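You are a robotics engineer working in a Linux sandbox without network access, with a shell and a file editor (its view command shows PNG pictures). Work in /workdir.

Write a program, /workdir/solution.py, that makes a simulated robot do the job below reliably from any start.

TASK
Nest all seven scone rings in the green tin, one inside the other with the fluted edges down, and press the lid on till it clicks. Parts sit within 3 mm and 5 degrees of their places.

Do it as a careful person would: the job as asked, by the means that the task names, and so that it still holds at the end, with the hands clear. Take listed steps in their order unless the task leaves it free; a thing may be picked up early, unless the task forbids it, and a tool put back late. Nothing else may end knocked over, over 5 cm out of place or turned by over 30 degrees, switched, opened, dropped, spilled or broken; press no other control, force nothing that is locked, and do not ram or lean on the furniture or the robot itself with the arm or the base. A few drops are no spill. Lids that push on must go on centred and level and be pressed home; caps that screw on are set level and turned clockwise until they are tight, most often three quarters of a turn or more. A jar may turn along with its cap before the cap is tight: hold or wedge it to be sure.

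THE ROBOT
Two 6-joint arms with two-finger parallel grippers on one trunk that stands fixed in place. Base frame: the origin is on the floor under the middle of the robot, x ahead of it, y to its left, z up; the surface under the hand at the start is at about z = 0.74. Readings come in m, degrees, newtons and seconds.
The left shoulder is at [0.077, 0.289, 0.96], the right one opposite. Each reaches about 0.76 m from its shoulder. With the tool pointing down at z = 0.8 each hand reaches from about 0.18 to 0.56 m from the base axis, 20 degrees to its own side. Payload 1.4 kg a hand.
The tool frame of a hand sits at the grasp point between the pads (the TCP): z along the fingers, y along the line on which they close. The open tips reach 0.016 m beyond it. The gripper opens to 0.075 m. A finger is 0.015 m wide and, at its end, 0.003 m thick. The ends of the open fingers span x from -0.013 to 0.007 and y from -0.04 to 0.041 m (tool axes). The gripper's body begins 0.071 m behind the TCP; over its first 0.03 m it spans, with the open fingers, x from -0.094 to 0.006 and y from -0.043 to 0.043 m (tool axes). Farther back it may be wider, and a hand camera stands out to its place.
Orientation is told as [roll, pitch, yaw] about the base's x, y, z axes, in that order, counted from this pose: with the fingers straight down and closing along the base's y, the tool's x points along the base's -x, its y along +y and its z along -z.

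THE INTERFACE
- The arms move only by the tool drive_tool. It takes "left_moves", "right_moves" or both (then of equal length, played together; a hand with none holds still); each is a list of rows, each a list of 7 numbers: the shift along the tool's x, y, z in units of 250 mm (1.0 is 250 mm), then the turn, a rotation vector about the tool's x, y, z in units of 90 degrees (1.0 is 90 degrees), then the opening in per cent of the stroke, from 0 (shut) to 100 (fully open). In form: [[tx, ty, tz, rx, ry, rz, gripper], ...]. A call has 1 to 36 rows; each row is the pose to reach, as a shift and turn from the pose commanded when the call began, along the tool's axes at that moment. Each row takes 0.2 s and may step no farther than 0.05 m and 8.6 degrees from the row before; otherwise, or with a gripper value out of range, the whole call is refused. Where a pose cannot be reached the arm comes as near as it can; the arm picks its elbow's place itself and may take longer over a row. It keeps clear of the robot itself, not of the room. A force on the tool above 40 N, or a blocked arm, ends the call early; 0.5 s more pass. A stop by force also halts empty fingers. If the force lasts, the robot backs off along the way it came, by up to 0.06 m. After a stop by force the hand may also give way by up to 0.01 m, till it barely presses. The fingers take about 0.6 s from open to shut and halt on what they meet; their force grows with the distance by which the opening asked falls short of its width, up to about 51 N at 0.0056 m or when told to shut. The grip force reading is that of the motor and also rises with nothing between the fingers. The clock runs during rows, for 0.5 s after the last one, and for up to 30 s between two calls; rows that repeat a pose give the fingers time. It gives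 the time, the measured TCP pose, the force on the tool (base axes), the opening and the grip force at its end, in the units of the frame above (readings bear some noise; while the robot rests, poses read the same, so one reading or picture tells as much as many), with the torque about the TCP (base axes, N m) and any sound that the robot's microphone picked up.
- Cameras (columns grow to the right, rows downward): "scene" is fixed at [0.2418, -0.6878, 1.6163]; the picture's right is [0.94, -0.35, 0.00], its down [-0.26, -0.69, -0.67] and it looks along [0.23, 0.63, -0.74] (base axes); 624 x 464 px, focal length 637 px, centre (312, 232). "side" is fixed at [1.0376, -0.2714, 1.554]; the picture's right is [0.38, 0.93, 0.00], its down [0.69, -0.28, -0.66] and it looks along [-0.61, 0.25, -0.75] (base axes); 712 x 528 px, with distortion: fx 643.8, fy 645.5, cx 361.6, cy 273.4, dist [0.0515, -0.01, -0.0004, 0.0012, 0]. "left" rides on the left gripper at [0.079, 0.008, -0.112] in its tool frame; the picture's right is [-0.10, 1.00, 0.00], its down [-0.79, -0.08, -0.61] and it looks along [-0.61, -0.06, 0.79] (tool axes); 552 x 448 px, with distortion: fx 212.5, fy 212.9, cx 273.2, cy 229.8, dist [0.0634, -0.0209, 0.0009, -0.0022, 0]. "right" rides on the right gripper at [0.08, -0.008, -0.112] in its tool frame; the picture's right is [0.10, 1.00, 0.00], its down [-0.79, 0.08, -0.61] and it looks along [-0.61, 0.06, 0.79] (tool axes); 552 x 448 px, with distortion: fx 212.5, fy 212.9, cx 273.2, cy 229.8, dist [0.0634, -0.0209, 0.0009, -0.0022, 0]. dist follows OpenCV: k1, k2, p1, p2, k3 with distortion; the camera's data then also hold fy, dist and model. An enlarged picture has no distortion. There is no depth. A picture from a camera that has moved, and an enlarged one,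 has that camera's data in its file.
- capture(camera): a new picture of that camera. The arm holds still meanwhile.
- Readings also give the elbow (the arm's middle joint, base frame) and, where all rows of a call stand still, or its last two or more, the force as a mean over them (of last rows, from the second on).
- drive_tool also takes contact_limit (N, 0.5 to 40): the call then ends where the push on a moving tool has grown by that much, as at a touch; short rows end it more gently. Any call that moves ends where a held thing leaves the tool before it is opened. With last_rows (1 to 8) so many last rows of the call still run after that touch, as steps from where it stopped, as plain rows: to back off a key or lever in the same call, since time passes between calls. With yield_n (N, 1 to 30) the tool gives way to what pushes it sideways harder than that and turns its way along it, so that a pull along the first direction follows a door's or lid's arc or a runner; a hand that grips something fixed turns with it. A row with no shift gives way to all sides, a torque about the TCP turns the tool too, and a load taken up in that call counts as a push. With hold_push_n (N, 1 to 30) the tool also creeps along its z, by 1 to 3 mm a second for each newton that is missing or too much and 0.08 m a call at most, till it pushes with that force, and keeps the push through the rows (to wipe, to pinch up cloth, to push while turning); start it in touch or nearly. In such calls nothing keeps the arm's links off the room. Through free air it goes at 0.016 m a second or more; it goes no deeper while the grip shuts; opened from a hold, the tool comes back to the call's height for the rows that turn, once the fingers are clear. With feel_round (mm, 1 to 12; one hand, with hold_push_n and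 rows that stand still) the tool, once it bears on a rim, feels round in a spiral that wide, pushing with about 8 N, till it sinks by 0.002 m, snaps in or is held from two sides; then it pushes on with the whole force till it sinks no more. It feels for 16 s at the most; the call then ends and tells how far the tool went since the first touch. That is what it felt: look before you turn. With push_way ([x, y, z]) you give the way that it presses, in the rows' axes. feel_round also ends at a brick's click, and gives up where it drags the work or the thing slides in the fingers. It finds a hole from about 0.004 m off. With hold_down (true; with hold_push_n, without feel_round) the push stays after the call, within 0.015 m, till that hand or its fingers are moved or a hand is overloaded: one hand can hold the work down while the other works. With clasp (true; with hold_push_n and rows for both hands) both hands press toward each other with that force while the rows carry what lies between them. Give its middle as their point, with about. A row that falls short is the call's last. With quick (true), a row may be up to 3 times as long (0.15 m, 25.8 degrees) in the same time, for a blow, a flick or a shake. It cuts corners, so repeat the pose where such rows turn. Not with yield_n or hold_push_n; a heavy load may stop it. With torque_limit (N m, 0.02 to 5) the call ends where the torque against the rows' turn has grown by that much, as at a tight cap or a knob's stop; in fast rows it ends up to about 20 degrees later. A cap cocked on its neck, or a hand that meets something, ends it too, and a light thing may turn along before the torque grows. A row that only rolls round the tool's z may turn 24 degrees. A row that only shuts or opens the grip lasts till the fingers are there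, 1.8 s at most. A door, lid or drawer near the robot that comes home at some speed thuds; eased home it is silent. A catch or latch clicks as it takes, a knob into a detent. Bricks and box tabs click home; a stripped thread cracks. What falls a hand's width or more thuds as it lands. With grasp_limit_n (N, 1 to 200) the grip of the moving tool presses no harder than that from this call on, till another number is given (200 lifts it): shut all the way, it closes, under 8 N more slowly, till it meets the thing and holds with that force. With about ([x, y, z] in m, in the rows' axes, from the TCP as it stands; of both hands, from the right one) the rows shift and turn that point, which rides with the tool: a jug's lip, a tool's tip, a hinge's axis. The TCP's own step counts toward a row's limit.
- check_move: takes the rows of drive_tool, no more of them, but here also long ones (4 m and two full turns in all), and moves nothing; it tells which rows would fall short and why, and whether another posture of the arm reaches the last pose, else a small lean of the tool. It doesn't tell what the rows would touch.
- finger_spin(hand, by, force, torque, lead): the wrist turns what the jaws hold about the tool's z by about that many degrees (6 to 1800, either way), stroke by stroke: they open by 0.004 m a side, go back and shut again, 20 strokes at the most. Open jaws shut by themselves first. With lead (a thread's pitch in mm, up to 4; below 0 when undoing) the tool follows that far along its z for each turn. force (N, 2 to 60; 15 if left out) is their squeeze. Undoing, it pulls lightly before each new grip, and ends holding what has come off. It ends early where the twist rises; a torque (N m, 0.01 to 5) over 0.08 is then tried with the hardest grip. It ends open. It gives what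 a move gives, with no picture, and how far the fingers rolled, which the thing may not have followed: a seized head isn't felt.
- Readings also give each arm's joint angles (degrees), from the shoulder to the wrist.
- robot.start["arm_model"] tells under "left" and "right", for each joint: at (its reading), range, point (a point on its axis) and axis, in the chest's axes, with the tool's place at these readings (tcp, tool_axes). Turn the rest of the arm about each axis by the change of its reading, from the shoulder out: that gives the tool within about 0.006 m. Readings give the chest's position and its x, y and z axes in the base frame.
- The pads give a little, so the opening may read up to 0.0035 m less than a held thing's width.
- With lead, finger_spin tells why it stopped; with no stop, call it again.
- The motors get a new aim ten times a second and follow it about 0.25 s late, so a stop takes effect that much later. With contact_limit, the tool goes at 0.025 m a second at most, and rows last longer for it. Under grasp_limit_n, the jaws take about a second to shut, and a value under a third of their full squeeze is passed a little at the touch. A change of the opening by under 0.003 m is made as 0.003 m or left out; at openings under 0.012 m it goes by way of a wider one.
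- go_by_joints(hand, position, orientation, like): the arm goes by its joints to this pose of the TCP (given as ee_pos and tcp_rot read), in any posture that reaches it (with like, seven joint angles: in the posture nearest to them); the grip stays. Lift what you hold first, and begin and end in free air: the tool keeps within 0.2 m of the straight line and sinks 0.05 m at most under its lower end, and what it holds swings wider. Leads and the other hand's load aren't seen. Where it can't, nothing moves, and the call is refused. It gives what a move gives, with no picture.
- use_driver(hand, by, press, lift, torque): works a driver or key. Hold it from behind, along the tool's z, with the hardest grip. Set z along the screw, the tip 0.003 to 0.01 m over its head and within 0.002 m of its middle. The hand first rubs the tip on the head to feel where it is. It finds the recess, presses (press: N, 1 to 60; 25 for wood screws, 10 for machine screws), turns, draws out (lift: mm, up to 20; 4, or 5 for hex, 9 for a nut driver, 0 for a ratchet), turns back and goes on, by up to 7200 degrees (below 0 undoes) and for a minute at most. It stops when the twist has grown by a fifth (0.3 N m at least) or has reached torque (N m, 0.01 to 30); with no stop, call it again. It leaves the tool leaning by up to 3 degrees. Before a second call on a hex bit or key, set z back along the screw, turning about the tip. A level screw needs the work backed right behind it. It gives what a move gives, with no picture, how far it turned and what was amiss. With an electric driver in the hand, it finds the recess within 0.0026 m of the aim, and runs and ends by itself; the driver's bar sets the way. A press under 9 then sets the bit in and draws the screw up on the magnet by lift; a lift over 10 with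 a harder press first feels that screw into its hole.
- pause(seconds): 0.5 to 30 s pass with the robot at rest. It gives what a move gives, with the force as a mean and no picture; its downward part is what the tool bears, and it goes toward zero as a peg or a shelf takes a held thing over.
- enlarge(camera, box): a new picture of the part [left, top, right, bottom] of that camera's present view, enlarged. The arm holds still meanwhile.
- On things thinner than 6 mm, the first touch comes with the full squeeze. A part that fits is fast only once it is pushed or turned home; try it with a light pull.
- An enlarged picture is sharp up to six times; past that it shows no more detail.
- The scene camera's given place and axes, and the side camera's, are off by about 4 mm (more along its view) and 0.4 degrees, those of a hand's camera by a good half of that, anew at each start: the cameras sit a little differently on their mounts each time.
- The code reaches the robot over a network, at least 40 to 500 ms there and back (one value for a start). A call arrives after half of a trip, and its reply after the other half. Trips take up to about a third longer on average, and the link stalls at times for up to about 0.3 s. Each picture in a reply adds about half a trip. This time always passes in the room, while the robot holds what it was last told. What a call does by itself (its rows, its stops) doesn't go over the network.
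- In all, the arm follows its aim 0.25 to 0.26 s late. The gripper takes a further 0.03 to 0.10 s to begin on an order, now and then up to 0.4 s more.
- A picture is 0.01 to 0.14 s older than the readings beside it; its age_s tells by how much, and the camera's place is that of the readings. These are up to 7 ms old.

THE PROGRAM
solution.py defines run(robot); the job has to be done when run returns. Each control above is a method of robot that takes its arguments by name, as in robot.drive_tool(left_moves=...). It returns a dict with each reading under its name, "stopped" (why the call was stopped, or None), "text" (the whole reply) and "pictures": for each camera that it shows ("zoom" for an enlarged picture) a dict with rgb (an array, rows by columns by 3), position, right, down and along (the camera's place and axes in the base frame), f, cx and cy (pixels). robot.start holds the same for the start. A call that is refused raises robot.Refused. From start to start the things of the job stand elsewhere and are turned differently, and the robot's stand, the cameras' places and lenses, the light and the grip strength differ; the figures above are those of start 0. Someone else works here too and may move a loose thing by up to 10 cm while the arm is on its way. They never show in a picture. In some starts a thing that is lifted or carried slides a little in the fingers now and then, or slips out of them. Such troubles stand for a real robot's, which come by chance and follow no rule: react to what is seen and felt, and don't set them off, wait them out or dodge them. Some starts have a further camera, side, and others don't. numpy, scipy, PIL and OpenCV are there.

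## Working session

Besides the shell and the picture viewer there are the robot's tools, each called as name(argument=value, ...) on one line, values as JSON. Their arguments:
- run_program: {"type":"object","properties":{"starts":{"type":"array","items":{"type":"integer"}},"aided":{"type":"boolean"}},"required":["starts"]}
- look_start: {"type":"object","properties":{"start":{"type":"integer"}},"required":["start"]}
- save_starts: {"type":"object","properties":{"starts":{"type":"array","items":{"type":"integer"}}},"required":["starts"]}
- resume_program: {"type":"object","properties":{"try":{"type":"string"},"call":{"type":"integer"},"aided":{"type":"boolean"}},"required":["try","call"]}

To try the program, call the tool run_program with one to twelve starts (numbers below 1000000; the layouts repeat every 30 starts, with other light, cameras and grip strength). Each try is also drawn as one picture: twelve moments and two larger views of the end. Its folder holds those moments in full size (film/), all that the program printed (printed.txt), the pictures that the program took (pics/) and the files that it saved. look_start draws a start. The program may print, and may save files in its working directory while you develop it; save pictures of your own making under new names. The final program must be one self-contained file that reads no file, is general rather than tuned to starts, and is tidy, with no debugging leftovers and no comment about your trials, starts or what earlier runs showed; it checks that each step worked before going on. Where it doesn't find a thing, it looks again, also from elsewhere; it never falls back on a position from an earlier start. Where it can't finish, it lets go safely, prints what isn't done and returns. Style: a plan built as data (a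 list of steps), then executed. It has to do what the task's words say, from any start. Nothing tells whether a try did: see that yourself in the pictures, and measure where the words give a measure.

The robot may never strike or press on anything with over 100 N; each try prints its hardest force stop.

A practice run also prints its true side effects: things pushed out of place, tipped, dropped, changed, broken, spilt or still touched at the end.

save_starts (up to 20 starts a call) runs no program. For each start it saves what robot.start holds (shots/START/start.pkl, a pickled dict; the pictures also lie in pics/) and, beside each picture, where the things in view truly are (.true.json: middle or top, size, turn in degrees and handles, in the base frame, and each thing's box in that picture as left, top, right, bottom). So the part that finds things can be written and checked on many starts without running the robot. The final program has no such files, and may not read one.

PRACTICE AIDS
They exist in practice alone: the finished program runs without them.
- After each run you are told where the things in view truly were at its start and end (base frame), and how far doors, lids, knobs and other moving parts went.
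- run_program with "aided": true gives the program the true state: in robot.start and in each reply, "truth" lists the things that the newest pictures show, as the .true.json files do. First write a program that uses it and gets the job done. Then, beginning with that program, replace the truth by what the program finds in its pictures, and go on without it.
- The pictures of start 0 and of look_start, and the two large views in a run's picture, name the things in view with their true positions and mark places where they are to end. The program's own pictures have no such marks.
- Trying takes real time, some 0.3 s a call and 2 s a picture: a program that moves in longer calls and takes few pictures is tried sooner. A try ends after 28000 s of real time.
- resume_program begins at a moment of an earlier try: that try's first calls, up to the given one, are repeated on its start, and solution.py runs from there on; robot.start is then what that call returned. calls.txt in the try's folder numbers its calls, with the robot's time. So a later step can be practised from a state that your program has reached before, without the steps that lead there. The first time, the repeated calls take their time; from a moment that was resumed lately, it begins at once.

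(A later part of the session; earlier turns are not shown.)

```bash
cd /workdir && cat src/50_hands.py
```

```text
# --------------------------------------------------------------------------------------------- handling the parts

CARRY = 64 * MM
WIDEST_ACROSS = 62 * MM
LEANS = np.arange(0, 52, 2) * DEG
LEAST_LEAN = {"ring": 12 * DEG, "tin": 12 * DEG, "lid": 20 * DEG}
TWISTS = np.arange(-80, 100, 20) * DEG
PLINTH_FRONT, CRAMPED = 0.17, 0.225
HOOK_DEPTH, HOOK_RADIUS = 12 * MM, 24 * MM
SCATTER, OVERRUN = 70 * MM, 40 * MM
TILTS = [np.array([x, y, 0]) * 9 * DEG for x, y in itertools.product(range(-4, 5), repeat=2) if np.hypot(x, y) < 4.5]


class Grasp:
    """One way to take a part: a lid by its knob, a narrow ring across, anything wider by its wall on the given side.

    `hold` is the part's pose in the tool's frame.
    """

    def __init__(self, arm, part, lean, side, deep=False):
        self.arm, self.part, self.lean = arm, part, lean
        self.unseen, self.depth_doubt = 0, 2 * MM
        self.by_wall = by_wall = part.kind != "lid" and 2 * part.radius > WIDEST_ACROSS
        if part.kind == "lid":
            self.width, self.opening, waist, tips = KNOB_WIDTH, 45 * MM, 26 * MM, 16 * MM
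        else:
            self.width = 2 * RIM if by_wall else 2 * part.radius
            self.opening = self.width + (14 if by_wall else 12) * MM
            waist, tips = part.rim[1], part.height - (12 if deep else 8 if by_wall else 7) * MM
        axes = tool_axes(0, -lean)
        front, back = (finger_corners(0, 1, FINGER_HEIGHTS[:2])[corners] @ axes.T for corners in ([0, 4], [0, 2, 6]))
        middle = np.mean([np.interp(front[0, 2] + waist - tips, edge[:, 2], edge[:, 0]) for edge in (front, back)])
        self.hold = self.meant = inverse(frame([-middle, side * part.rim[0] * by_wall, tips - front[0, 2]], axes))

    @property
    def pose(self):
        return self.arm.pose @ self.hold

    @property
    def middle(self):
        """The part's middle in the tool's frame."""
        return apply(self.hold, UP * self.part.height / 2)

    @property
    def grip_height(self):
        """How far over the part's foot the lowest fingertip is."""
        return apply(inverse(self.hold), FINGERTIP)[2]

    def tool(self, foot, twist=0.0):
        """The tool's pose that has the part's foot at this point."""
        return self.arm.upright(foot, twist, self.part.tilt) @ inverse(self.hold)

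    def closed_on_it(self):
        """Whether the opening fits the part. A ring's wall is so thin that only a picture tells it from nothing."""
        return self.width - 4.5 * MM < self.arm.gap < self.width + 2 * MM and "held thing left" not in str(self.arm.reply["stopped"])

    def track(self, view):
        """Measures anew how the part hangs in the fingers, and masks it in the view.

        Its distance from the camera is hard to see, so that may soon change only along with a shift in the picture.
        """
        part, body, enough = self.part, view.tool @ self.hold, self.part.enough_support
        seen = refine(view, part, body, 2 * MM, 2 * DEG)
        if seen.support < enough:
            seen = sight(view, part, body, 10 * MM, 6 * MM, 4 * DEG)
        self.unseen = self.unseen + 1 if seen.support < 0.8 * enough else 0
        if not self.unseen:
            change = difference(sharpen(view, part, seen.pose, 2 * DEG) @ frame(part.hub), body @ frame(part.hub))
            ray = unit(apply(body, part.hub) - view.pose[:3, 3])
            depth, shift = change[:3] @ ray, length(np.cross(change[:3], ray))
            allowed, self.depth_doubt = self.depth_doubt + 1.5 * shift, self.depth_doubt / 2
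            change[:3] += ray * (np.clip(depth, -allowed, allowed) - depth)
            slid = shift > 1.5 * MM or length(change[3:]) > 4 * DEG
            self.hold = inverse(view.tool) @ part.displaced(body, change if slid else change / 2)
            if not self.by_wall:
                axis = self.hold[:3, 2]
                self.hold = moved(self.hold, [0, -self.hold[1, 3], 0], np.cross(axis, axis * [1, 0, 1]))
        drift = difference(self.hold @ frame(part.hub), self.meant @ frame(part.hub))
        if not self.closed_on_it() or self.unseen > 3 or length(drift[:3]) > 9 * MM or length(drift[3:]) > 12 * DEG:
            raise Trouble(f"{part.name} has slipped")
        part.hide(view, view.tool @ self.hold)


def settle(arm, goals, goal, point, height, tolerance):
    """Steers to a height over ever newly measured goals. Returns the newest one, and whether the way was free."""
    held_up = 0.0
    for leniency in np.linspace(1, 2.2, 7):
        arm.steer(moved(arm.pose, -UP * held_up) if held_up else moved(goal, UP * height), point)
        goal = next(goals)
        miss = apply(arm.pose, point) - apply(goal, point) - UP * height
        if held_up and miss[2] > 3.5 * MM:
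            return goal, False
        held_up = miss[2] * (miss[2] > 3.5 * MM)
        if not held_up and length(miss[:2]) < tolerance * leniency and abs(miss[2]) < (tolerance + MM) * leniency:
            return goal, True
    raise Trouble(f"the {arm.name} hand does not settle where it should")


def close_in(arm, goals, stages, point=FINGERTIP):
    """Steers down onto a goal through (height over it, sideways tolerance) stages in mm, going back one if held up."""
    goal, stage, setbacks = next(goals), 0, 0
    while stage < len(stages):
        goal, free = settle(arm, goals, goal, point, *np.array(stages[stage]) * MM)
        stage, setbacks = (stage + 1, setbacks) if free else (stage - 1, setbacks + 1)
        if stage < 0 or setbacks > 2:
            raise Trouble(f"something is in the {arm.name} hand's way")
    return goal


class Hands(Bench):
    """Picks parts up, puts them down and draws them nearer."""

    def __init__(self, robot):
        super().__init__(robot)
        self.held, self.fallen, self.failed_twists = None, None, []
        self.ranges = np.array([self.working_range(lean) for lean in LEANS])

    def working_range(self, lean):
        """How far from its base an arm can work with this lean."""
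        arm, near, far = self.arms[0], 0.35, FARTHEST
        while far - near > 2 * MM:
            middle = (near + far) / 2
            fits = all(arm.reaches(arm.polar(middle, 0, TABLE + z, lean)) for z in (0.035, 0.11))
            near, far = (middle, far) if fits else (near, middle)
        return near - 3 * MM

    def least_lean(self, arm, *places):
        """The least lean with which the arm gets to all these places; a right angle if there is none."""
        idle = self.parking(self.other(arm))[:2, 3]
        distances = [np.where(length(place - idle) < HANDS_APART, np.inf, length(place - arm.base)) for place in places]
        return np.r_[LEANS, 90 * DEG][np.searchsorted(self.ranges, np.max(np.broadcast_arrays(*distances), axis=0))]

    def lean(self, arm, part, *places):
        return np.maximum(self.least_lean(arm, *places), LEAST_LEAN[part.kind])

    def approach(self, arm, part, lean, deep):
        """The grasp and the twist with the best view and the most room, of those that keep clear of the robot itself."""
        def merit(choice):
            tool = choice[0].tool(part.foot, choice[1])
            fingers = apply(tool, np.outer([-1, 1], [0, choice[0].opening / 2, 0]))[:, :2]
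            camera = (tool @ arm.mount)[:3, 3]
            headroom = max(self.room(part, camera[:2]) + part.radius, 0) + camera[2] - TABLE - 80 * MM
            room = min(self.room(part, fingers).min() + part.radius, headroom)
            return (arm.reaches(tool) and arm.reaches(moved(tool, UP * 0.07)), camera[0] > PLINTH_FRONT,
                    min(room, 16 * MM) - (abs(choice[1]) / (20 * DEG) + 3 * self.failed_twists.count(choice[1])) * MM)

        grasps = [Grasp(arm, part, lean, side, deep) for side in (arm.side, -arm.side)]
        choices = sorted(itertools.product(grasps[:1 + grasps[0].by_wall], TWISTS), key=merit, reverse=True)
        for grasp, twist in choices:
            if arm.can_go(*(grasp.tool(part.foot + [-5 * MM, 0, z], twist) for z in (0.06, -5 * MM)), opening=grasp.opening):
                return grasp, twist
        return choices[0]

    def pick(self, arm, part, lean, deep=False):
        self.use(arm)
        grasp, twist = self.approach(arm, part, lean, deep)
        depth = (part.height - grasp.grip_height) / MM
        self.lost.add(part)
        self.failed_twists.append(twist)
        goals = (grasp.tool(foot, twist) for foot in self.follow(arm, part, twist))
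        goal = grasp.tool(part.foot, twist)
        if (goal @ arm.mount)[0, 3] < PLINTH_FRONT:
            # The robot's plinth will hide the part from close by.
            self.travel(arm, self.lookout(arm, part.place), grasp.opening)
            goal = next(itertools.islice(goals, 1, None))
            goals = itertools.repeat(goal)
        self.travel(arm, moved(goal, UP * (depth + 40) * MM), grasp.opening)
        goal = close_in(arm, goals, [(depth + 22, 6), (depth + 6, 2), (3, 3), (0, 1.5)])
        hold = inverse(arm.pose) @ goal @ grasp.hold
        grasp.hold, self.held = moved(hold, [0, grasp.hold[1, 3] - hold[1, 3], 0]), grasp
        arm.grip(0)
        if not grasp.closed_on_it():
            raise Trouble(f"the fingers missed {part.name}")
        self.failed_twists.clear()
        arm.lift(CARRY)
        grasp.track(arm.inspect(part.bounds(grasp.pose)))
        return grasp

    def carry(self, grasp, place, height=CARRY):
        if grasp.pose[2, 3] < TABLE + CARRY - 8 * MM:
            grasp.arm.lift(TABLE + CARRY - grasp.pose[2, 3])
        grasp.arm.go(grasp.tool(np.r_[place, TABLE + height]), pace=0.03)

    def let_go(self, grasp, wider):
        """Opens the fingers by so much and lifts them clear."""
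        grasp.arm.grip(grasp.arm.gap + wider)
        self.held = None
        grasp.arm.lift(grasp.part.height - grasp.grip_height + 22 * MM)

    def put_down(self, grasp, place):
        self.carry(grasp, place)
        grasp.part.place = place
        for height in (20 * MM, 4 * MM, -6 * MM):
            grasp.arm.steer(grasp.tool(np.r_[place, TABLE + height]), grasp.middle)
            if grasp.pose[2, 3] > TABLE + max(height, 0) + 12 * MM:
                self.lost.update(self.standing)
                raise Trouble(f"something stands where {grasp.part.name} was to go")
        self.let_go(grasp, 10 * MM)
        self.lost.discard(grasp.part)

    def fallen_pose(self, arm, part):
        """The pose of a part that may lie on others, or None. It takes two views, as a larger ring can pass for a nearer one."""
        views = []
        for twist in (35 * DEG, -35 * DEG):
            self.travel(arm, self.lookout(arm, part.place, twist), STROKE)
            views.append(arm.inspect(part.bounds(frame(part.foot), SCATTER + 20 * MM)))
        guesses = [frame(part.foot)] + [frame(part.foot + UP * 30 * MM, turn(tilt)) for tilt in TILTS]
        fits = [sight(views[0], part, guess, SCATTER, 16 * MM, 5 * DEG) for guess in guesses]
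        supports = [min(fit.support, refine(views[1], part, fit.pose, 2 * MM, 2 * DEG).support) for fit in fits]
        return fits[np.argmax(supports)].pose if max(supports) > part.enough_support else None

    def retrieve(self, part):
        """Looks where a part has fallen, and picks it up if it has come to rest on others."""
        arm = self.nearest_arm(part.place)
        self.use(arm)
        pose = self.fallen_pose(arm, part)
        if pose is None:
            return
        axis, part.place = pose[:3, 2], pose[:2, 3]
        if pose[2, 3] > TABLE + 12 * MM or axis[2] < np.cos(10 * DEG):
            part.level, part.tilt = pose[2, 3], unit(np.cross(UP, axis)) * np.arccos(axis[2])
            try:
                self.pick(arm, part, self.lean(arm, part, part.place) + max(axis[:2] @ unit(arm.base - part.place), 0))
            finally:
                part.level, part.tilt = TABLE, (0, 0, 0)

    def best_spot(self, arm, part, most_lean, cost):
        """Of the free spots that the arm reaches, the one with the least cost(spots); roomy and near ones go first."""
        spots = self.free_spots(part)
        spots = spots[(self.least_lean(arm, spots) <= most_lean) & (length(spots - arm.base) > 0.33)]
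        if not len(spots):
            raise Trouble(f"there is no room to put {part.name} down")
        bother = length(spots - part.place) / 0.2 - np.minimum(self.room(part, spots), 0.04) / (12 * MM)
        return spots[np.argmin(cost(spots) + bother)]

    def shift(self, part, cost):
        """Moves a part to the free spot with the least cost(spots)."""
        arm = self.nearest_arm(part.place)
        steady = part.kind != "lid" and part.radius > part.height
        if self.lean(arm, part, part.place) > (40 * DEG if steady else LEANS[-1]):
            self.pull(arm, part)
        cramped = part.place[0] < CRAMPED
        spot = self.best_spot(arm, part, 0 if cramped else max(self.lean(arm, part, part.place), 30 * DEG), cost)
        self.put_down(self.pick(arm, part, 0 if cramped else self.lean(arm, part, part.place, spot), deep=True), spot)

    def pull(self, arm, part):
        """Hooks the shut fingers into a part that is too far off to be picked up, and draws it nearer."""
        self.use(arm)
        ways = -toward(bearing(part.place - arm.base) + np.array([0, -12, 12, -24, 24, -36, 36]) * DEG).T
        pulls = ways * ((length(part.place - arm.base) - 0.6) / (ways @ ways[0]))[:, None]
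        paths = part.place + np.linspace(0.2, 1, 9)[:, None, None] * pulls
        pull = pulls[np.minimum(self.room(part, paths).min(0), 12 * MM).argmax()]
        inset = unit(pull) * max(part.radius - HOOK_RADIUS, 0)

        def hook(foot, lean):
            tip = arm.stance(foot + np.r_[inset, part.height - HOOK_DEPTH], lean)
            return tip @ frame(-UP * TIP_Z, turn(UP * arm.side * 90 * DEG))

        leans = [lean for margin in (25 * MM, 15 * MM, 5 * MM) for lean in np.arange(30, 56, 2) * DEG
                 if all(arm.reaches(hook(np.r_[part.place - margin * ways[0], TABLE + z], lean)) for z in (0, 0.07))]
        if not leans or part.kind == "lid":
            raise Trouble(f"{part.name} is out of reach")
        self.lost.add(part)
        self.travel(arm, hook(np.r_[part.place, TABLE + 50 * MM], leans[0]), 0)
        goal = close_in(arm, (hook(foot, leans[0]) for foot in self.follow(arm, part)), [(34, 6), (20, 3)])
        for share in np.linspace(0, 1, 2 + int(length(pull) / 0.025)):
            arm.steer(moved(goal, np.r_[share * pull, 0]))
        arm.lift(40 * MM)
        part.place = part.place + pull
        self.find(part)
```

```bash
cd /workdir && cat src/60_job.py src/90_run.py; cat dev/x_spy.py
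```

```text
# -------------------------------------------------------------------------------------------------------- the job

MOST_LEAN_AT_TIN = 24 * DEG
EASY_REACH = 0.28, 0.45
LONG_REACH = 0.5
TIP_CLEARANCE = 4.5 * MM
RING_PLAY = 4.5 * MM
NESTED_SUPPORT = 0.35
CENTRED = np.array([1.3, 1.6, 2.0]) * MM
OUTER_CENTRED, IN_PLACE = 2.3 * MM, 3 * MM
WATCHER_ERROR = 45 * MM
PRESSES = range(0, 40, 5)


class Job(Hands):
    """Fills the tin and shuts it. `nested` has each ring in the tin with its offset from the middle."""

    def __init__(self, robot):
        super().__init__(robot)
        self.nested = {}

    @property
    def innermost(self):
        return next(reversed(self.nested), None)

    def awkwardness(self, places):
        """For a tin at these places: the stopovers that the parts would need, and how cramped or stretched the arms are."""
        reaches = [length(places - arm.base) for arm in self.arms]
        strains = [np.abs(own - np.clip(own, *EASY_REACH)) / 0.04 + np.clip((0.4 - other) / 0.1, 0, 0.5)
                   for own, other in (reaches, reaches[::-1])]
        return sum(np.min([strain + (self.lean(arm, part, part.place) > MOST_LEAN_AT_TIN)
                           for arm, strain in zip(self.arms, strains)], axis=0) for part in self.known(self.tin))

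    def place_tin(self):
        """Moves the tin if the work is much easier elsewhere."""
        self.find_lost()
        for _ in range(2):
            spots = self.free_spots(self.tin)
            if not len(spots) or self.awkwardness(self.tin.place) < self.awkwardness(spots).min() + 3:
                return
            self.shift(self.tin, self.awkwardness)
            self.find(self.tin)

    def fetch(self, part):
        """Picks a part up with a hand that works well at the tin, after a stopover if need be."""
        self.find_lost()
        arms = sorted(self.arms, key=lambda arm: length(self.tin.place - arm.base))
        arms = arms[:1 + (length(self.tin.place - arms[1].base) < LONG_REACH)]

        def leans(places):
            return np.array([self.lean(arm, part, places, self.tin.place) for arm in arms])

        for _ in range(3):
            choice = leans(part.place).argmin()
            lean = leans(part.place)[choice]
            if lean <= min(max(MOST_LEAN_AT_TIN, leans(self.tin.place).min()), LEANS[-1]) and part.place[0] >= CRAMPED:
                return self.pick(arms[choice], part, lean)
            self.shift(part, lambda spots: leans(spots).min(0) / (4 * DEG))
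        raise Trouble(f"no hand can take {part.name} to the tin")

    def spot_tin(self, view, reach=24 * MM):
        return sight(view, self.tin, frame(self.tin.foot), reach, reach / 2)

    def view_tin(self, view, last):
        """A sighting of the tin with the rings in it, near the last one."""
        seen = refine(view, self.tin, frame(last.point), 3 * MM, windows=(4, 2.5, 1.5, 1))
        inside = {ring: (offset, 0.5 * MM) for ring, offset in self.nested.items()}
        return refine(view, self.tin, seen.pose, 2 * MM, inside=inside, windows=(2, 1.5, 1, 0.7))

    def cross_check(self, watcher, grasp, eye, own, last):
        """Corrects the hold along its own camera's line of sight by a look from the side; returns that look's sighting."""
        part, tin = grasp.part, self.tin
        last = last or self.spot_tin(watcher.inspect(tin.bounds(own.pose, WATCHER_ERROR)), WATCHER_ERROR)
        tool = moved(grasp.arm.pose, last.point - own.point)
        view = watcher.inspect(np.vstack([tin.bounds(last.pose), part.bounds(tool @ grasp.hold)]))
        view.cover_gripper(tool, grasp.arm.gap)
        held = refine(view, part, tool @ grasp.hold, 2 * MM, 0.5 * DEG, windows=(3, 2, 1.5, 1, 0.7))
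        part.hide(view, held.pose)
        side = self.view_tin(view, last)
        hubs = apply(grasp.pose, part.hub), apply(held.pose, part.hub)
        rays = unit(np.array([hubs[0] - eye, view.pose[:3, 3] - hubs[1]]))
        conflict = hubs[1] - apply(side.pose, tin.hub) - hubs[0] + apply(own.pose, tin.hub)
        shares = np.linalg.lstsq(rays.T, conflict, rcond=None)[0]
        if side.support < 1.2 * tin.enough_support:
            return None
        if held.support > 0.7 * part.enough_support and length(conflict - shares @ rays) < 1.5 * MM and abs(shares[0]) < 4 * MM:
            grasp.hold = inverse(grasp.arm.pose) @ moved(grasp.pose, shares[0] * rays[0])
        return side

    def watch(self, grasp):
        """Where the tin's foot is, each time from new pictures, which also show how the part hangs in the fingers."""
        arm, tin, own, side = grasp.arm, self.tin, None, None
        watcher = self.other(arm)
        posted = self.post(watcher, tin.place)
        while True:
            around = tin.bounds(own.pose, 6 * MM) if own else tin.bounds(frame(tin.foot), 20 * MM)
            view = arm.inspect(np.vstack([around, grasp.part.bounds(grasp.pose, 4 * MM)]))
            grasp.track(view)
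            own = self.view_tin(view, own or self.spot_tin(view))
            if own.support < tin.enough_support:
                self.lost.add(tin)
                raise Trouble("the tin is no longer where it was")
            tin.place = own.point[:2]
            if posted:
                side = self.cross_check(watcher, grasp, view.pose[:3, 3], own, side)
            yield own.point

    def hover(self, opening):
        """Brings the nearer hand over the tin, and returns its arm."""
        arm = self.nearest_arm(self.tin.place)
        self.use(arm)
        self.travel(arm, arm.stance(np.r_[self.tin.place, TRAVEL_TIPS], self.lean(arm, self.tin, self.tin.place)), opening)
        return arm

    def seated(self, arm, ring):
        """Looks into the tin and notes the rings on its floor, down to this one. Returns the sighting if it is among them."""
        view = arm.inspect(self.tin.bounds(frame(self.tin.foot), 15 * MM))
        pose, inside, offset = self.spot_tin(view).pose, {}, np.zeros(2)
        for each in self.rings[:self.rings.index(ring) + 1]:
            plane = moved(pose, np.r_[offset, TIN_FLOOR]) @ frame(each.hub)
            _, centre = view.circles("ring", [each.rim[0]], plane, RING_PLAY)[0][0]
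            offset = offset + centre[:2] - plane[:2, 3]
            inside[each] = offset, 1 * MM
        seen = refine(view, self.tin, pose, 2 * MM, inside=inside, windows=(1.5, 1, 0.7))
        shown = {each: offset for each, (offset, support) in seen.inside.items()
                 if support > NESTED_SUPPORT and seen.support > self.tin.enough_support}
        self.nested.update(shown)
        self.standing = [part for part in self.standing if part not in shown]
        return seen if ring in shown else None

    def review(self, ring):
        """After trouble: looks where the tin is now, and whether the rings down to this one stand in it."""
        if self.tin in self.lost:
            self.find(self.tin)
        return self.seated(self.hover(STROKE), ring)

    def nest(self, ring):
        if ring in self.lost and self.review(ring):
            return
        grasp = self.fetch(ring)
        self.carry(grasp, self.tin.place)
        outer = self.innermost
        mouth = TIN_FLOOR + outer.height if outer else self.tin.height

        def goal(foot):
            """In line with the opening until the ring has entered it, then with the tin's middle."""
            middle = 0.7 * self.nested.get(outer, np.zeros(2)) * (grasp.pose[2, 3] > foot[2] + mouth - 2 * MM)
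            return grasp.tool(foot + np.r_[middle, mouth + TIP_CLEARANCE - grasp.grip_height])

        entry = (grasp.grip_height - TIP_CLEARANCE) / MM
        stages = [(entry + 11, 3), (entry + 4, 1), (entry - 6, 2), (6, 1.5), (0, 0.8)]
        close_in(grasp.arm, map(goal, self.watch(grasp)), stages, grasp.middle)
        self.let_go(grasp, 6 * MM)
        if not self.seated(grasp.arm, ring):
            self.fallen, ring.place = ring, self.tin.place
            raise Trouble(f"{ring.name} is not seated in the tin")

    def nudge(self, ring):
        """Dips the shut fingers into the innermost ring and pushes till this ring is in the middle, looking after each step."""
        def foot():
            seen = self.seated(arm, inner)
            if not seen:
                raise Trouble(f"{inner.name} does not show clearly in the tin")
            return seen.point + np.r_[self.nested[inner], TIN_FLOOR]

        arm, inner, way = self.hover(0), self.innermost, np.r_[-unit(self.nested[ring]), 0]
        lean, depth = self.lean(arm, inner, self.tin.place), min(0.4 * inner.radius, HOOK_DEPTH)
        start = way * max(inner.radius - depth / 2 - 13 * MM, 0) + UP * (inner.height - depth)
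        goals = (arm.stance(foot() + start, lean) @ frame(-TIP_MIDDLE) for _ in itertools.count())
        goal = close_in(arm, goals, [(depth / MM + 20, 5), (depth / MM + 8, 1.2), (0, 2)], TIP_MIDDLE)
        for _ in range(10 + round((ring.radius - inner.radius) / (2 * MM))):
            to_go = -self.nested[ring] @ way[:2]
            if to_go < 0.8 * MM:
                break
            ahead = (apply(arm.pose, TIP_MIDDLE) - apply(goal, TIP_MIDDLE)) @ way
            arm.steer(moved(goal, way * (ahead + to_go)), TIP_MIDDLE)
            foot()
        arm.lift(depth + 22 * MM)
        foot()

    def centre(self):
        """Nudges the rings that stand off the middle, from the outside in."""
        for near_enough, ring in itertools.product(CENTRED, self.nested):
            if length(self.nested[ring]) > (near_enough if ring is self.innermost else OUTER_CENTRED):
                self.nudge(ring)
        for ring, offset in self.nested.items():
            if length(offset) > IN_PLACE:
                raise Trouble(f"{ring.name} stays {length(offset) / MM:.1f} mm off the middle")

    def shut(self):
        if self.lid in self.lost and self.review(self.innermost):
            self.centre()
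        grasp = self.fetch(self.lid)
        arm = grasp.arm
        self.carry(grasp, self.tin.place, CARRY + 25 * MM)
        goals = (grasp.tool(foot + UP * self.tin.height) for foot in self.watch(grasp))
        goal = close_in(arm, goals, [(25, 4), (11, 2), (4, 0.7)], grasp.middle)
        home = moved(goal, UP * (LID_SHUT - self.tin.height))
        for push in PRESSES:
            arm.steer(home, grasp.middle, push)
            if "snap" in str(arm.reply.get("heard")):
                break
            if push and difference(arm.pose, home)[2] > 3 * MM:
                raise Trouble("the lid catches on the tin's rim")
        else:
            raise Trouble("the lid did not click")
        arm.steer(home, grasp.middle)
        self.let_go(grasp, 16 * MM)
        shut = home @ grasp.hold
        seen = sight(arm.inspect(self.lid.bounds(shut)), self.lid, shut, 8 * MM, tilt=3 * DEG)
        if seen.support < 0.8 * self.lid.enough_support or length(seen.point - shut[:3, 3]) > 9 * MM:
            raise Trouble("the lid has not stayed on the tin")

    def back_off(self):
        """After trouble: stands what may still be in the hand on a free spot, away from where it was taken."""
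        def too_near(spots):
            return 100 * (length(spots - grasp.part.place) < 2 * grasp.part.radius + 0.04)

        if self.held and not self.held.closed_on_it():
            self.fallen, missed_at = self.held.part, self.held.pose[:2, 3]
            way_back = self.fallen.place - missed_at
            self.fallen.place = missed_at + unit(way_back) * min(length(way_back), OVERRUN)
            self.lost.update(self.standing)
            self.let_go(self.held, 10 * MM)
        for arm in self.arms:
            if arm.stopped_short:
                arm.lift(max(TRAVEL_TIPS - arm.tip_height, 0))
                arm.regain()
        if self.fallen and not self.held:
            self.retrieve(self.fallen)
        grasp, self.fallen = self.held, None
        if grasp:
            self.use(grasp.arm)
            self.put_down(grasp, self.best_spot(grasp.arm, grasp.part, grasp.lean, too_near))
            self.lost.add(grasp.part)
# ------------------------------------------------------------------------------------------------------- the plan

@dataclass
class Step:
    """One step of the plan. The job goes on after a failed step only if that is not vital."""
    name: str
    action: callable
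    arguments: tuple = ()
    attempts: int = 6
    vital: bool = True


def make_plan(job):
    plan = [Step("look over the table", job.look_over, attempts=2),
            Step("make sure of each part's place", job.find_all, attempts=2),
            Step("stand the tin within easy reach", job.place_tin, vital=False)]
    for ring in job.rings:
        plan += [Step(f"nest {ring.name}", job.nest, (ring,)),
                 Step(f"centre {ring.name}", job.centre, attempts=2, vital=False)]
    return plan + [Step("press the lid on", job.shut), Step("take the hands clear", job.park_both)]


def succeeds(job, step):
    try:
        step.action(*step.arguments)
        return True
    except (Trouble, job.robot.Refused) as trouble:
        print(f"Could not {step.name}: {trouble}.")
        return False


def carry_out(job, step):
    for _ in range(step.attempts):
        if succeeds(job, step):
            return True
        any(succeeds(job, Step("back off", job.back_off)) for _ in range(3))
    return False


def run(robot):
    job = Job(robot)
    plan, undone = make_plan(job), []
    for index, step in enumerate(plan):
        if not carry_out(job, step):
            undone += plan[index:] if step.vital else [step]
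            if step.vital:
                carry_out(job, plan[-1])
                break
    print("Not done: " + "; ".join(step.name for step in undone) + "." if undone
          else "All seven rings are nested in the tin and the lid has clicked on.")


# ---- dev wrapper
import pickle,sys,time,traceback
np.set_printoptions(precision=1,suppress=True,linewidth=200)
def things(truth):
    th={}
    for t in truth or []:
        if 'scone ring' in t['name']: th[int(round(max(t['size'][:2])*100))*10]=t
        elif t['name']=='green ring tin': th['tin']=t
        elif t['name']=='green tin lid': th['lid']=t
    return th
class Spy:
    def __init__(s,robot): s._r=robot; s.start=robot.start; s.Refused=robot.Refused; s.n=0; s.pics=0; s.truth=things(robot.start.get('truth')); s.log=[]; s.lines=[]; s.views=[]; s.steers=[]
    def __getattr__(s,k):
        f=getattr(s._r,k)
        def g(**kw):
            r=f(**kw); s.n+=1; s.pics+=len(r.get('pictures',{}))
            if r.get('pictures'): s.truth.update(things(r.get('truth')))
            for p in r.get('pictures',{}).values(): p['n']=s.pics
            s.log.append((s.n,k,kw,{**{a:b for a,b in r.items() if a not in('pictures',)},'pictures':{c:{a:b for a,b in p.items() if a!='rgb'} for c,p in r.get('pictures',{}).items()}}))
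            return r
        return g
SPY=[None]
def say(*a): SPY[0].lines.append('%3d '%SPY[0].n+' '.join(str(x) for x in a))
key=lambda p: p.kind if p.kind!='ring' else round(p.radius*2000)
def true(p):
    t=SPY[0].truth.get(key(p)); return np.array(t['centre']) if t else np.full(3,np.nan)
def wrap(cls,name,after):
    f=getattr(cls,name)
    def g(*a,**k):
        r=f(*a,**k); after(r,*a,**k); return r
    setattr(cls,name,g)
def keep(view,**kw): SPY[0].views.append(dict(call=SPY[0].n,pic=view.picture.get('n'),meta={k:v for k,v in view.picture.items() if k!='rgb'},pose=view.pose,tool=view.tool,truth=dict(SPY[0].truth),**kw))
_sight=sight
def sight(view,part,guess,*a,**k):
    s=_sight(view,part,guess,*a,**k); who=sys._getframe(1).f_code.co_name
    say('  sight',who,key(part),'sup %.2f'%s.support,'d',(s.point-guess[:3,3])*1000,'z %.1f'%((s.point[2]-TABLE)*1000),'tilt',s.pose[:2,2]/DEG,'vs true',(s.point-true(part))[:2]*1000)
    keep(view,tag=who,k=key(part),guess=guess,found=s.pose,args=a); return s
def _seated(ok,job,arm,ring):
    say('seated' if 'nest' in (sys._getframe(2).f_code.co_name,sys._getframe(3).f_code.co_name) else '  nudged',key(ring),bool(ok),' '.join('%d:%s/%s'%(key(r),f*1000,(true(r)-true(job.tin))[:2]*1000) for r,f in job.nested.items()))
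wrap(Job,'seated',_seated)
_view_tin=Job.view_tin
def view_tin(job,view,last):
    s=_view_tin(job,view,last); who=sys._getframe(1).f_code.co_name; job.last_tin=s
    keep(view,tag='tin',who=who,k='tin',found=s.pose,sup=s.support,inside={key(r):v for r,v in s.inside.items()})
    g=job.held
    if g and who=='watch':
        Z=g.arm.upright(s.point)[:3,:3]; h=g.pose; c=apply(h,UP*g.part.height/2)-apply(s.pose,UP*.02); t=true(g.part)-true(job.tin)
        say('  tin sup %.2f z %.1f'%(s.support,(s.point[2]-TABLE)*1000),'mid',(apply(h,UP*g.part.height/2)-s.point-UP*g.part.height/2)@Z*1000,'err',(c-t)@Z*1000,'tilt',h[:3,2]@Z[:,:2]/DEG,SPY[0].truth.get(key(g.part),{}).get('tilt'),'F',g.arm.force)
        SPY[0].views[-1].update(hold=g.hold,held=key(g.part),Z=Z,err=(c-t)@Z*1000,mid=c@Z*1000)
    return s
Job.view_tin=view_tin
_cross=Job.cross_check
def cross_check(job,watcher,g,eye,own,last):
    before=g.pose; r=_cross(job,watcher,g,eye,own,last); Z=g.arm.upright(own.point)[:3,:3]
    c=apply(g.pose,UP*g.part.height/2)-apply(own.pose,UP*.02); t=true(g.part)-true(job.tin)
    say('    cross',watcher.name,'tin %.2f'%job.last_tin.support,'held %.2f'%SPY[0].refined,'by',(g.pose-before)[:3,3]@Z*1000,'err',(c-t)@Z*1000)
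    SPY[0].views[-1].update(held=key(g.part),hold=g.hold,Z=Z,err=(c-t)@Z*1000,mid=c@Z*1000,by=(g.pose-before)[:3,3]@Z*1000,own=own.pose,body=before,hand=g.arm.pose,handgap=g.arm.gap,eye=eye,side_held=SPY[0].refined_pose)
    return r
Job.cross_check=cross_check
_refine=refine
def refine(view,part,*a,**k):
    s=_refine(view,part,*a,**k)
    if sys._getframe(1).f_code.co_name=='seated':
        keep(view,tag='tin',who='seated',k='tin',found=s.pose,sup=s.support,inside={key(r):v for r,v in s.inside.items()})
        say('  tin sup %.2f'%s.support,' '.join('%d(%.2f)'%(key(r),u) for r,(f,u) in s.inside.items()))
    if part.kind!='tin' or sys._getframe(1).f_code.co_name=='track': SPY[0].refined=s.support; SPY[0].refined_pose=s.pose
    return s
_track=Grasp.track
def track(g,view):
    h=g.hold
    try: _track(g,view)
    finally:
        d=difference(g.hold@frame(g.part.hub),h@frame(g.part.hub)); m=difference(g.hold@frame(g.part.hub),g.meant@frame(g.part.hub))
        if g.unseen or length(d[:3])>.002 or length(d[3:])>2*DEG or sys.exc_info()[0]: say('  TRACK',key(g.part),'sup %.2f'%SPY[0].refined,'unseen',g.unseen,'change',d[:3]*1000,d[3:]/DEG,'drift',m[:3]*1000,m[3:]/DEG,'gap %.1f'%(g.arm.gap*1000))
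        keep(view,tag='track',k=key(g.part),found=view.tool@g.hold,guess=view.tool@h)
Grasp.track=track
_steer=Arm.steer
def steer(arm,goal,point=FINGERTIP,push=0.0):
    q=arm.joints; want=apply(goal,point)-apply(arm.pose,point); _steer(arm,goal,point,push); Z=arm.upright(goal[:3,3])[:3,:3]
    e=np.linalg.solve(arm.chain(arm.joints)[1],difference(arm.aim,arm.reading)); miss=(apply(arm.pose,point)-apply(goal,point))@Z*1000
    SPY[0].steers.append(dict(call=SPY[0].n,arm=arm.name,q=arm.joints,dq=arm.joints-q,e=e,want=want@Z*1000,miss=miss,push=push,held=JOB[0].held and key(JOB[0].held.part),r=length(goal[:2,3]-arm.base),who=sys._getframe(1).f_code.co_name))
    if push: say('  press',push,'miss',miss,difference(arm.pose,goal)[3:]@Z/DEG,'F',arm.force@Z,arm.reply.get('heard'))
Arm.steer=steer
JOB=[None]
wrap(Job,'nudge',lambda r,job,ring: say('NUDGED',key(ring),job.nested[ring]*1000,(true(ring)-true(job.tin))[:2]*1000))
wrap(Job,'__init__',lambda r,job,robot: JOB.__setitem__(0,job))
wrap(Hands,'pull',lambda r,b,arm,part: say('pulled',key(part),part.place*1000))
wrap(Bench,'post',lambda r,b,arm,place: say('post',arm.name,r,arm.pose[:3,3]*1000,'tin',place*1000))
wrap(Arm,'learn',lambda r,arm,*a: say('  learn',arm.name,arm.offsets/DEG))
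wrap(Bench,'calibrate',lambda r,b,arm: say('calibrated',arm.name,(arm.mount@inverse(arm.given_mount))[:3,3]*1000))
wrap(Hands,'pick',lambda g,b,arm,part,lean,deep=False: say('picked',key(part),arm.name,'lean %.0f gap %.1f grip_height %.1f'%(lean/DEG,arm.gap*1000,g.grip_height*1000),'tilt',(arm.pose@g.hold)[:2,2]/DEG))
wrap(Hands,'put_down',lambda r,b,g,place: say('put down',key(g.part),place*1000))
wrap(Arm,'inspect',lambda v,arm,points=None: keep(v,tag='inspect',who=sys._getframe(2).f_code.co_name,gap=arm.gap))
_run=run; _print=print
def print(*a): say('!!',*a); _print(SPY[0].n,str(a[0])[:110])
def run(robot):
    SPY[0]=robot=Spy(robot)
    try: _run(robot)
    except Exception as e: say('CRASH',traceback.format_exc()); _print('CRASH',repr(e)[:100])
    finally:
        pickle.dump((robot.log,robot.views),open('log.pkl','wb')); pickle.dump(robot.steers,open('steers.pkl','wb')); open('trace.txt','w').write('\n'.join(robot.lines)+'\n')
```

```bash
cd /workdir && ls runs | tail -40; for d in runs/038_*; do echo "== $d"; ls $d | tr '\n' ' '; echo; tail -n 12 $d/printed.txt | cut -c1-160; done
```

```text
034_start164
034_start165
034_start166
034_start167
034_start168
034_start169
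034_start170
035_start160
035_start162
035_start163
036_start171
036_start172
036_start173
036_start174
036_start175
036_start176
036_start177
036_start178
036_start179
036_start180
036_start181
036_start182
037_start151
037_start153
037_start155
037_start157
037_start159
037_start160
037_start161
037_start165
038_start141
038_start148
038_start149
038_start151
038_start153
038_start155
038_start157
038_start159
038_start160
038_start165
== runs/038_start141
calls.txt film film.png log.pkl pics printed.txt solution.py steers.pkl trace.txt 
159 Could not nest the 90 mm ring: dropped.
184 Could not back off: the left arm stopped short (out of reach).
209 Could not back off: the left arm stopped short (out of reach).
234 Could not back off: the left arm stopped short (out of reach).
292 Could not nest the 90 mm ring: the 90 mm ring is no longer where it was.
297 Could not back off: the left arm stopped short (stopped in row 10 (left hand): the arm was blocked (forearm on
304 Could not nest the 90 mm ring: the left arm stopped short (stopped in row 2 (left hand): the arm was blocked; 
307 Not done: nest the 90 mm ring; centre the 90 mm ring; nest the 80 mm ring; centre the 80 mm ring; nest the 70 
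== runs/038_start148
calls.txt film film.png log.pkl pics printed.txt solution.py steers.pkl trace.txt 
429 Could not back off: the 70 mm ring is no longer where it was.
436 Could not back off: the 70 mm ring is no longer where it was.
445 Could not back off: the 70 mm ring is no longer where it was.
544 Could not nest the 70 mm ring: the 70 mm ring is nowhere to be seen.
551 Could not back off: the 70 mm ring is no longer where it was.
569 Could not back off: the 70 mm ring is no longer where it was.
578 Could not back off: the 70 mm ring is no longer where it was.
679 Could not nest the 70 mm ring: the 70 mm ring is nowhere to be seen.
686 Could not back off: the 70 mm ring is no longer where it was.
695 Could not back off: the 70 mm ring is no longer where it was.
702 Could not back off: the 70 mm ring is no longer where it was.
703 Not done: nest the 70 mm ring; centre the 70 mm ring; nest the 60 mm ring; centre the 60 mm ring; nest the 50 
== runs/038_start149
calls.txt film film.png log.pkl pics printed.txt solution.py steers.pkl trace.txt 
243 Could not nest the 70 mm ring: dropped.
269 Could not back off: the 70 mm ring has slipped.
272 Could not back off: something stands where the 70 mm ring was to go.
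276 Could not back off: something stands where the 70 mm ring was to go.
373 Could not nest the 70 mm ring: the tin is no longer where it was.
386 Could not nest the 70 mm ring: the right arm stopped short (out of reach).
389 Not done: nest the 70 mm ring; centre the 70 mm ring; nest the 60 mm ring; centre the 60 mm ring; nest the 50 
== runs/038_start151
calls.txt film film.png log.pkl pics printed.txt solution.py steers.pkl trace.txt 
110 Could not nest the 90 mm ring: dropped.
128 Could not back off: the fingers missed the 90 mm ring.
156 Could not back off: something is in the right hand's way.
182 Could not back off: something is in the right hand's way.
278 Could not nest the 90 mm ring: the tin is nowhere to be seen.
294 Could not back off: the fingers missed the 90 mm ring.
317 Could not back off: something stands where the 90 mm ring was to go.
321 Could not back off: something stands where the 90 mm ring was to go.
425 Could not nest the 90 mm ring: the tin is nowhere to be seen.
433 Not done: nest the 90 mm ring; centre the 90 mm ring; nest the 80 mm ring; centre the 80 mm ring; nest the 70 
== runs/038_start153
calls.txt film film.png log.pkl pics printed.txt solution.py steers.pkl trace.txt 
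197 Could not nest the 70 mm ring: dropped.
206 Could not back off: the 70 mm ring is no longer where it was.
215 Could not back off: the 70 mm ring is no longer where it was.
233 Could not back off: the 70 mm ring is no longer where it was.
361 Could not nest the 70 mm ring: the 70 mm ring is no longer where it was.
426 Could not nest the 70 mm ring: the 70 mm ring is no longer where it was.
427 Not done: nest the 70 mm ring; centre the 70 mm ring; nest the 60 mm ring; centre the 60 mm ring; nest the 50 
== runs/038_start155
calls.txt film film.png log.pkl pics printed.txt solution.py steers.pkl trace.txt 
184 Could not nest the 80 mm ring: dropped.
290 Could not nest the 80 mm ring: the 80 mm ring is nowhere to be seen.
390 Could not nest the 80 mm ring: the 80 mm ring is nowhere to be seen.
391 Not done: nest the 80 mm ring; centre the 80 mm ring; nest the 70 mm ring; centre the 70 mm ring; nest the 60 
== runs/038_start157
calls.txt film film.png log.pkl pics printed.txt solution.py steers.pkl trace.txt 
383 Could not back off: the 80 mm ring has slipped.
509 Could not nest the 70 mm ring: dropped.
647 Could not nest the 60 mm ring: dropped.
656 Could not back off: the 60 mm ring is no longer where it was.
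687 Could not back off: something is in the right hand's way.
702 Could not back off: the right arm stopped short (out of reach).
810 Could not nest the 60 mm ring: the 60 mm ring is nowhere to be seen.
822 Could not back off: the 60 mm ring is no longer where it was.
829 Could not back off: the 60 mm ring is no longer where it was.
871 Could not back off: the fingers missed the 60 mm ring.
996 Could not nest the 60 mm ring: the 60 mm ring is nowhere to be seen.
1004 Not done: nest the 60 mm ring; centre the 60 mm ring; nest the 50 mm ring; centre the 50 mm ring; nest the 40 
== runs/038_start159
calls.txt film film.png log.pkl pics printed.txt solution.py steers.pkl trace.txt 
112 Could not nest the 90 mm ring: dropped.
233 Could not nest the 80 mm ring: the 80 mm ring is no longer where it was.
263 Could not nest the 80 mm ring: dropped.
283 Could not back off: the fingers missed the 80 mm ring.
391 Could not nest the 80 mm ring: the tin is nowhere to be seen.
392 Not done: nest the 80 mm ring; centre the 80 mm ring; nest the 70 mm ring; centre the 70 mm ring; nest the 60 
== runs/038_start160
calls.txt film film.png log.pkl pics printed.txt solution.py steers.pkl trace.txt 
272 Could not back off: the left arm stopped short (out of reach).
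297 Could not back off: the left arm stopped short (out of reach).
322 Could not back off: the left arm stopped short (out of reach).
441 Could not nest the 80 mm ring: the 80 mm ring is nowhere to be seen.
467 Could not back off: the left arm stopped short (out of reach).
492 Could not back off: the left arm stopped short (out of reach).
517 Could not back off: the left arm stopped short (out of reach).
638 Could not nest the 80 mm ring: the 80 mm ring is nowhere to be seen.
664 Could not back off: the left arm stopped short (out of reach).
689 Could not back off: the left arm stopped short (out of reach).
714 Could not back off: the left arm stopped short (out of reach).
715 Not done: nest the 80 mm ring; centre the 80 mm ring; nest the 70 mm ring; centre the 70 mm ring; nest the 60 
== runs/038_start165
calls.txt film film.png log.pkl pics printed.txt solution.py steers.pkl trace.txt 
193 Could not nest the 80 mm ring: dropped.
285 Could not nest the 80 mm ring: the 80 mm ring is nowhere to be seen.
374 Could not nest the 80 mm ring: the 80 mm ring is nowhere to be seen.
375 Not done: nest the 80 mm ring; centre the 80 mm ring; nest the 70 mm ring; centre the 70 mm ring; nest the 60 
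```

```bash
cd /workdir && cat dev/x_drop.py; diff -r tmp/src_v5 src
```

```text
# dev: lets parts fall near the tin
RNG=np.random.default_rng(); DROPS={'lid':int(RNG.choice([0,0,2])),90:int(RNG.random()<.5),80:int(RNG.random()<.5),70:1,60:1,50:1,40:1,30:1}
_carry=Hands.carry
def carry(job,g,place,height=CARRY):
    k=key(g.part)
    if sys._getframe(1).f_code.co_name not in('nest','shut','droplid') or not DROPS[k]: return _carry(job,g,place,height)
    DROPS[k]-=1; way=unit(g.pose[:2,3]-place); d=RNG.uniform(0.003,0.045+g.part.radius)
    _carry(job,g,place+way*d,height); g.arm.grip(g.arm.gap+12*MM)
    g.arm.go(moved(g.arm.pose,np.r_[-way*0.04,0.012])); g.arm.grip(0); g.arm.reply['stopped']='held thing left'
    say('DROP',k,'at %.0f'%(d*1000)); raise Trouble('dropped')
Hands.carry=carry
def droplid(job):
    if not DROPS['lid']: return job.find_lost()
    job.carry(job.fetch(job.lid),job.tin.place,CARRY+25*MM)
_make=make_plan
def make_plan(job):
    p=_make(job); return p[:3]+[Step('drop the lid',droplid,(job,),attempts=4)]+[Step(s.name,s.action,s.arguments,min(s.attempts,3),s.vital) for s in p[3:]]
_retrieve=Hands.retrieve
def retrieve(job,part):
    n=len(SPY[0].lines); m=len(SPY[0].views); t0=time.process_time()
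    try: _retrieve(job,part)
    finally:
        L=SPY[0].lines[n:]; many=[l for l in L if 'sight <listcomp>' in l or 'sight fallen_pose' in l]; best=sorted(many,key=lambda l:l.split('sup ')[1][:4])[-2:]
        SPY[0].lines[n:]=[l for l in L if l not in many or l in best]
        V=SPY[0].views[m:]; t=V[0]['truth'] if V else {}; k=key(part)
        if k in t: say('RETRIEVE',k,'picked' if job.held else 'left','true rel tin',(np.array(t[k]['centre'])-t['tin']['centre'])*1000,'tilt',t[k].get('tilt'),'cpu %.0f'%(time.process_time()-t0))
Hands.retrieve=retrieve

def _fp(r,job,arm,part):
    t=SPY[0].truth.get(key(part),{})
    say('FALLEN',key(part),'true tilt',t.get('tilt'),'z %.0f'%((true(part)[2]-TABLE)*1000-16),*(['none'] if r is None else ['found tilt %.0f z %.0f err'%(np.arccos(r[2,2])/DEG,(r[2,3]-TABLE)*1000),(apply(r,UP*part.height/2)-true(part))*1000]))
wrap(Hands,'fallen_pose',_fp)
diff -r tmp/src_v5/25_parts.py src/25_parts.py
13c13
<     A sighting of it counts if it has enough_support.
---
>     A sighting of it counts if it has enough_support. Its level and tilt differ from the table's only if it lies on others.
21a22,27
>     level: float = TABLE
>     tilt: tuple = (0, 0, 0)
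> 
>     @property
>     def foot(self):
>         return np.r_[self.place, self.level]
diff -r tmp/src_v5/30_arm.py src/30_arm.py
93c93
<     def upright(self, foot, twist=0.0):
---
>     def upright(self, foot, twist=0.0, tilt=(0, 0, 0)):
95c95
<         return frame(foot, turn(UP * (bearing(foot[:2] - self.base) + twist)))
---
>         return frame(foot, turn(tilt) @ turn(UP * (bearing(foot[:2] - self.base) + twist)))
diff -r tmp/src_v5/40_bench.py src/40_bench.py
155a156,160
>     def confirms(self, arm, part, place):
>         """Whether a look from another angle shows the part at the same place."""
>         again = self.glance(arm, part, place, 30 * DEG)
>         return again is not None and length(again - place) < 6 * MM
> 
203c208
<             if place is None:
---
>             if place is None or (part in self.faint and not self.confirms(arm, part, place)):
230c235
<         foot, reach, rise = np.r_[part.place, TABLE], 22 * MM, 12 * MM
---
>         foot, reach, rise = part.foot, 22 * MM, 12 * MM
233c238
<             seen = sight(view, part, arm.upright(foot, twist), reach, rise)
---
>             seen = sight(view, part, arm.upright(foot, twist, part.tilt), reach, rise)
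diff -r tmp/src_v5/50_hands.py src/50_hands.py
9a10,11
> SCATTER, OVERRUN = 70 * MM, 40 * MM
> TILTS = [np.array([x, y, 0]) * 9 * DEG for x, y in itertools.product(range(-4, 5), repeat=2) if np.hypot(x, y) < 4.5]
48,49c50,51
<         """The tool's pose that has the part upright at this point."""
<         return self.arm.upright(foot, twist) @ inverse(self.hold)
---
>         """The tool's pose that has the part's foot at this point."""
>         return self.arm.upright(foot, twist, self.part.tilt) @ inverse(self.hold)
113c115
<         self.held, self.failed_twists = None, []
---
>         self.held, self.fallen, self.failed_twists = None, None, []
136,137d137
<         foot = np.r_[part.place, TABLE]
< 
139c139
<             tool = choice[0].tool(foot, choice[1])
---
>             tool = choice[0].tool(part.foot, choice[1])
150c150
<             if arm.can_go(*(grasp.tool(foot + [-5 * MM, 0, z], twist) for z in (0.06, -5 * MM)), opening=grasp.opening):
---
>             if arm.can_go(*(grasp.tool(part.foot + [-5 * MM, 0, z], twist) for z in (0.06, -5 * MM)), opening=grasp.opening):
161c161
<         goal = grasp.tool(np.r_[part.place, TABLE], twist)
---
>         goal = grasp.tool(part.foot, twist)
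199a200,225
> 
>     def fallen_pose(self, arm, part):
>         """The pose of a part that may lie on others, or None. It takes two views, as a larger ring can pass for a nearer one."""
>         views = []
>         for twist in (35 * DEG, -35 * DEG):
>             self.travel(arm, self.lookout(arm, part.place, twist), STROKE)
>             views.append(arm.inspect(part.bounds(frame(part.foot), SCATTER + 20 * MM)))
>         guesses = [frame(part.foot)] + [frame(part.foot + UP * 30 * MM, turn(tilt)) for tilt in TILTS]
>         fits = [sight(views[0], part, guess, SCATTER, 16 * MM, 5 * DEG) for guess in guesses]
>         supports = [min(fit.support, refine(views[1], part, fit.pose, 2 * MM, 2 * DEG).support) for fit in fits]
>         return fits[np.argmax(supports)].pose if max(supports) > part.enough_support else None
> 
>     def retrieve(self, part):
>         """Looks where a part has fallen, and picks it up if it has come to rest on others."""
>         arm = self.nearest_arm(part.place)
>         self.use(arm)
>         pose = self.fallen_pose(arm, part)
>         if pose is None:
>             return
>         axis, part.place = pose[:3, 2], pose[:2, 3]
>         if pose[2, 3] > TABLE + 12 * MM or axis[2] < np.cos(10 * DEG):
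>             part.level, part.tilt = pose[2, 3], unit(np.cross(UP, axis)) * np.arccos(axis[2])
>             try:
>                 self.pick(arm, part, self.lean(arm, part, part.place) + max(axis[:2] @ unit(arm.base - part.place), 0))
>             finally:
>                 part.level, part.tilt = TABLE, (0, 0, 0)
diff -r tmp/src_v5/60_job.py src/60_job.py
62c62
<         return sight(view, self.tin, frame(np.r_[self.tin.place, TABLE]), reach, reach / 2)
---
>         return sight(view, self.tin, frame(self.tin.foot), reach, reach / 2)
96c96
<             around = tin.bounds(own.pose, 6 * MM) if own else tin.bounds(frame(np.r_[tin.place, TABLE]), 20 * MM)
---
>             around = tin.bounds(own.pose, 6 * MM) if own else tin.bounds(frame(tin.foot), 20 * MM)
117c117
<         view = arm.inspect(self.tin.bounds(frame(np.r_[self.tin.place, TABLE]), 15 * MM))
---
>         view = arm.inspect(self.tin.bounds(frame(self.tin.foot), 15 * MM))
154a155
>             self.fallen, ring.place = ring, self.tin.place
218a220,222
>             self.fallen, missed_at = self.held.part, self.held.pose[:2, 3]
>             way_back = self.fallen.place - missed_at
>             self.fallen.place = missed_at + unit(way_back) * min(length(way_back), OVERRUN)
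225c229,231
<         grasp = self.held
---
>         if self.fallen and not self.held:
>             self.retrieve(self.fallen)
>         grasp, self.fallen = self.held, None
228c234
<             self.put_down(grasp, self.best_spot(grasp.arm, grasp.part, max(grasp.lean, MOST_LEAN_AT_TIN), too_near))
---
>             self.put_down(grasp, self.best_spot(grasp.arm, grasp.part, grasp.lean, too_near))
```

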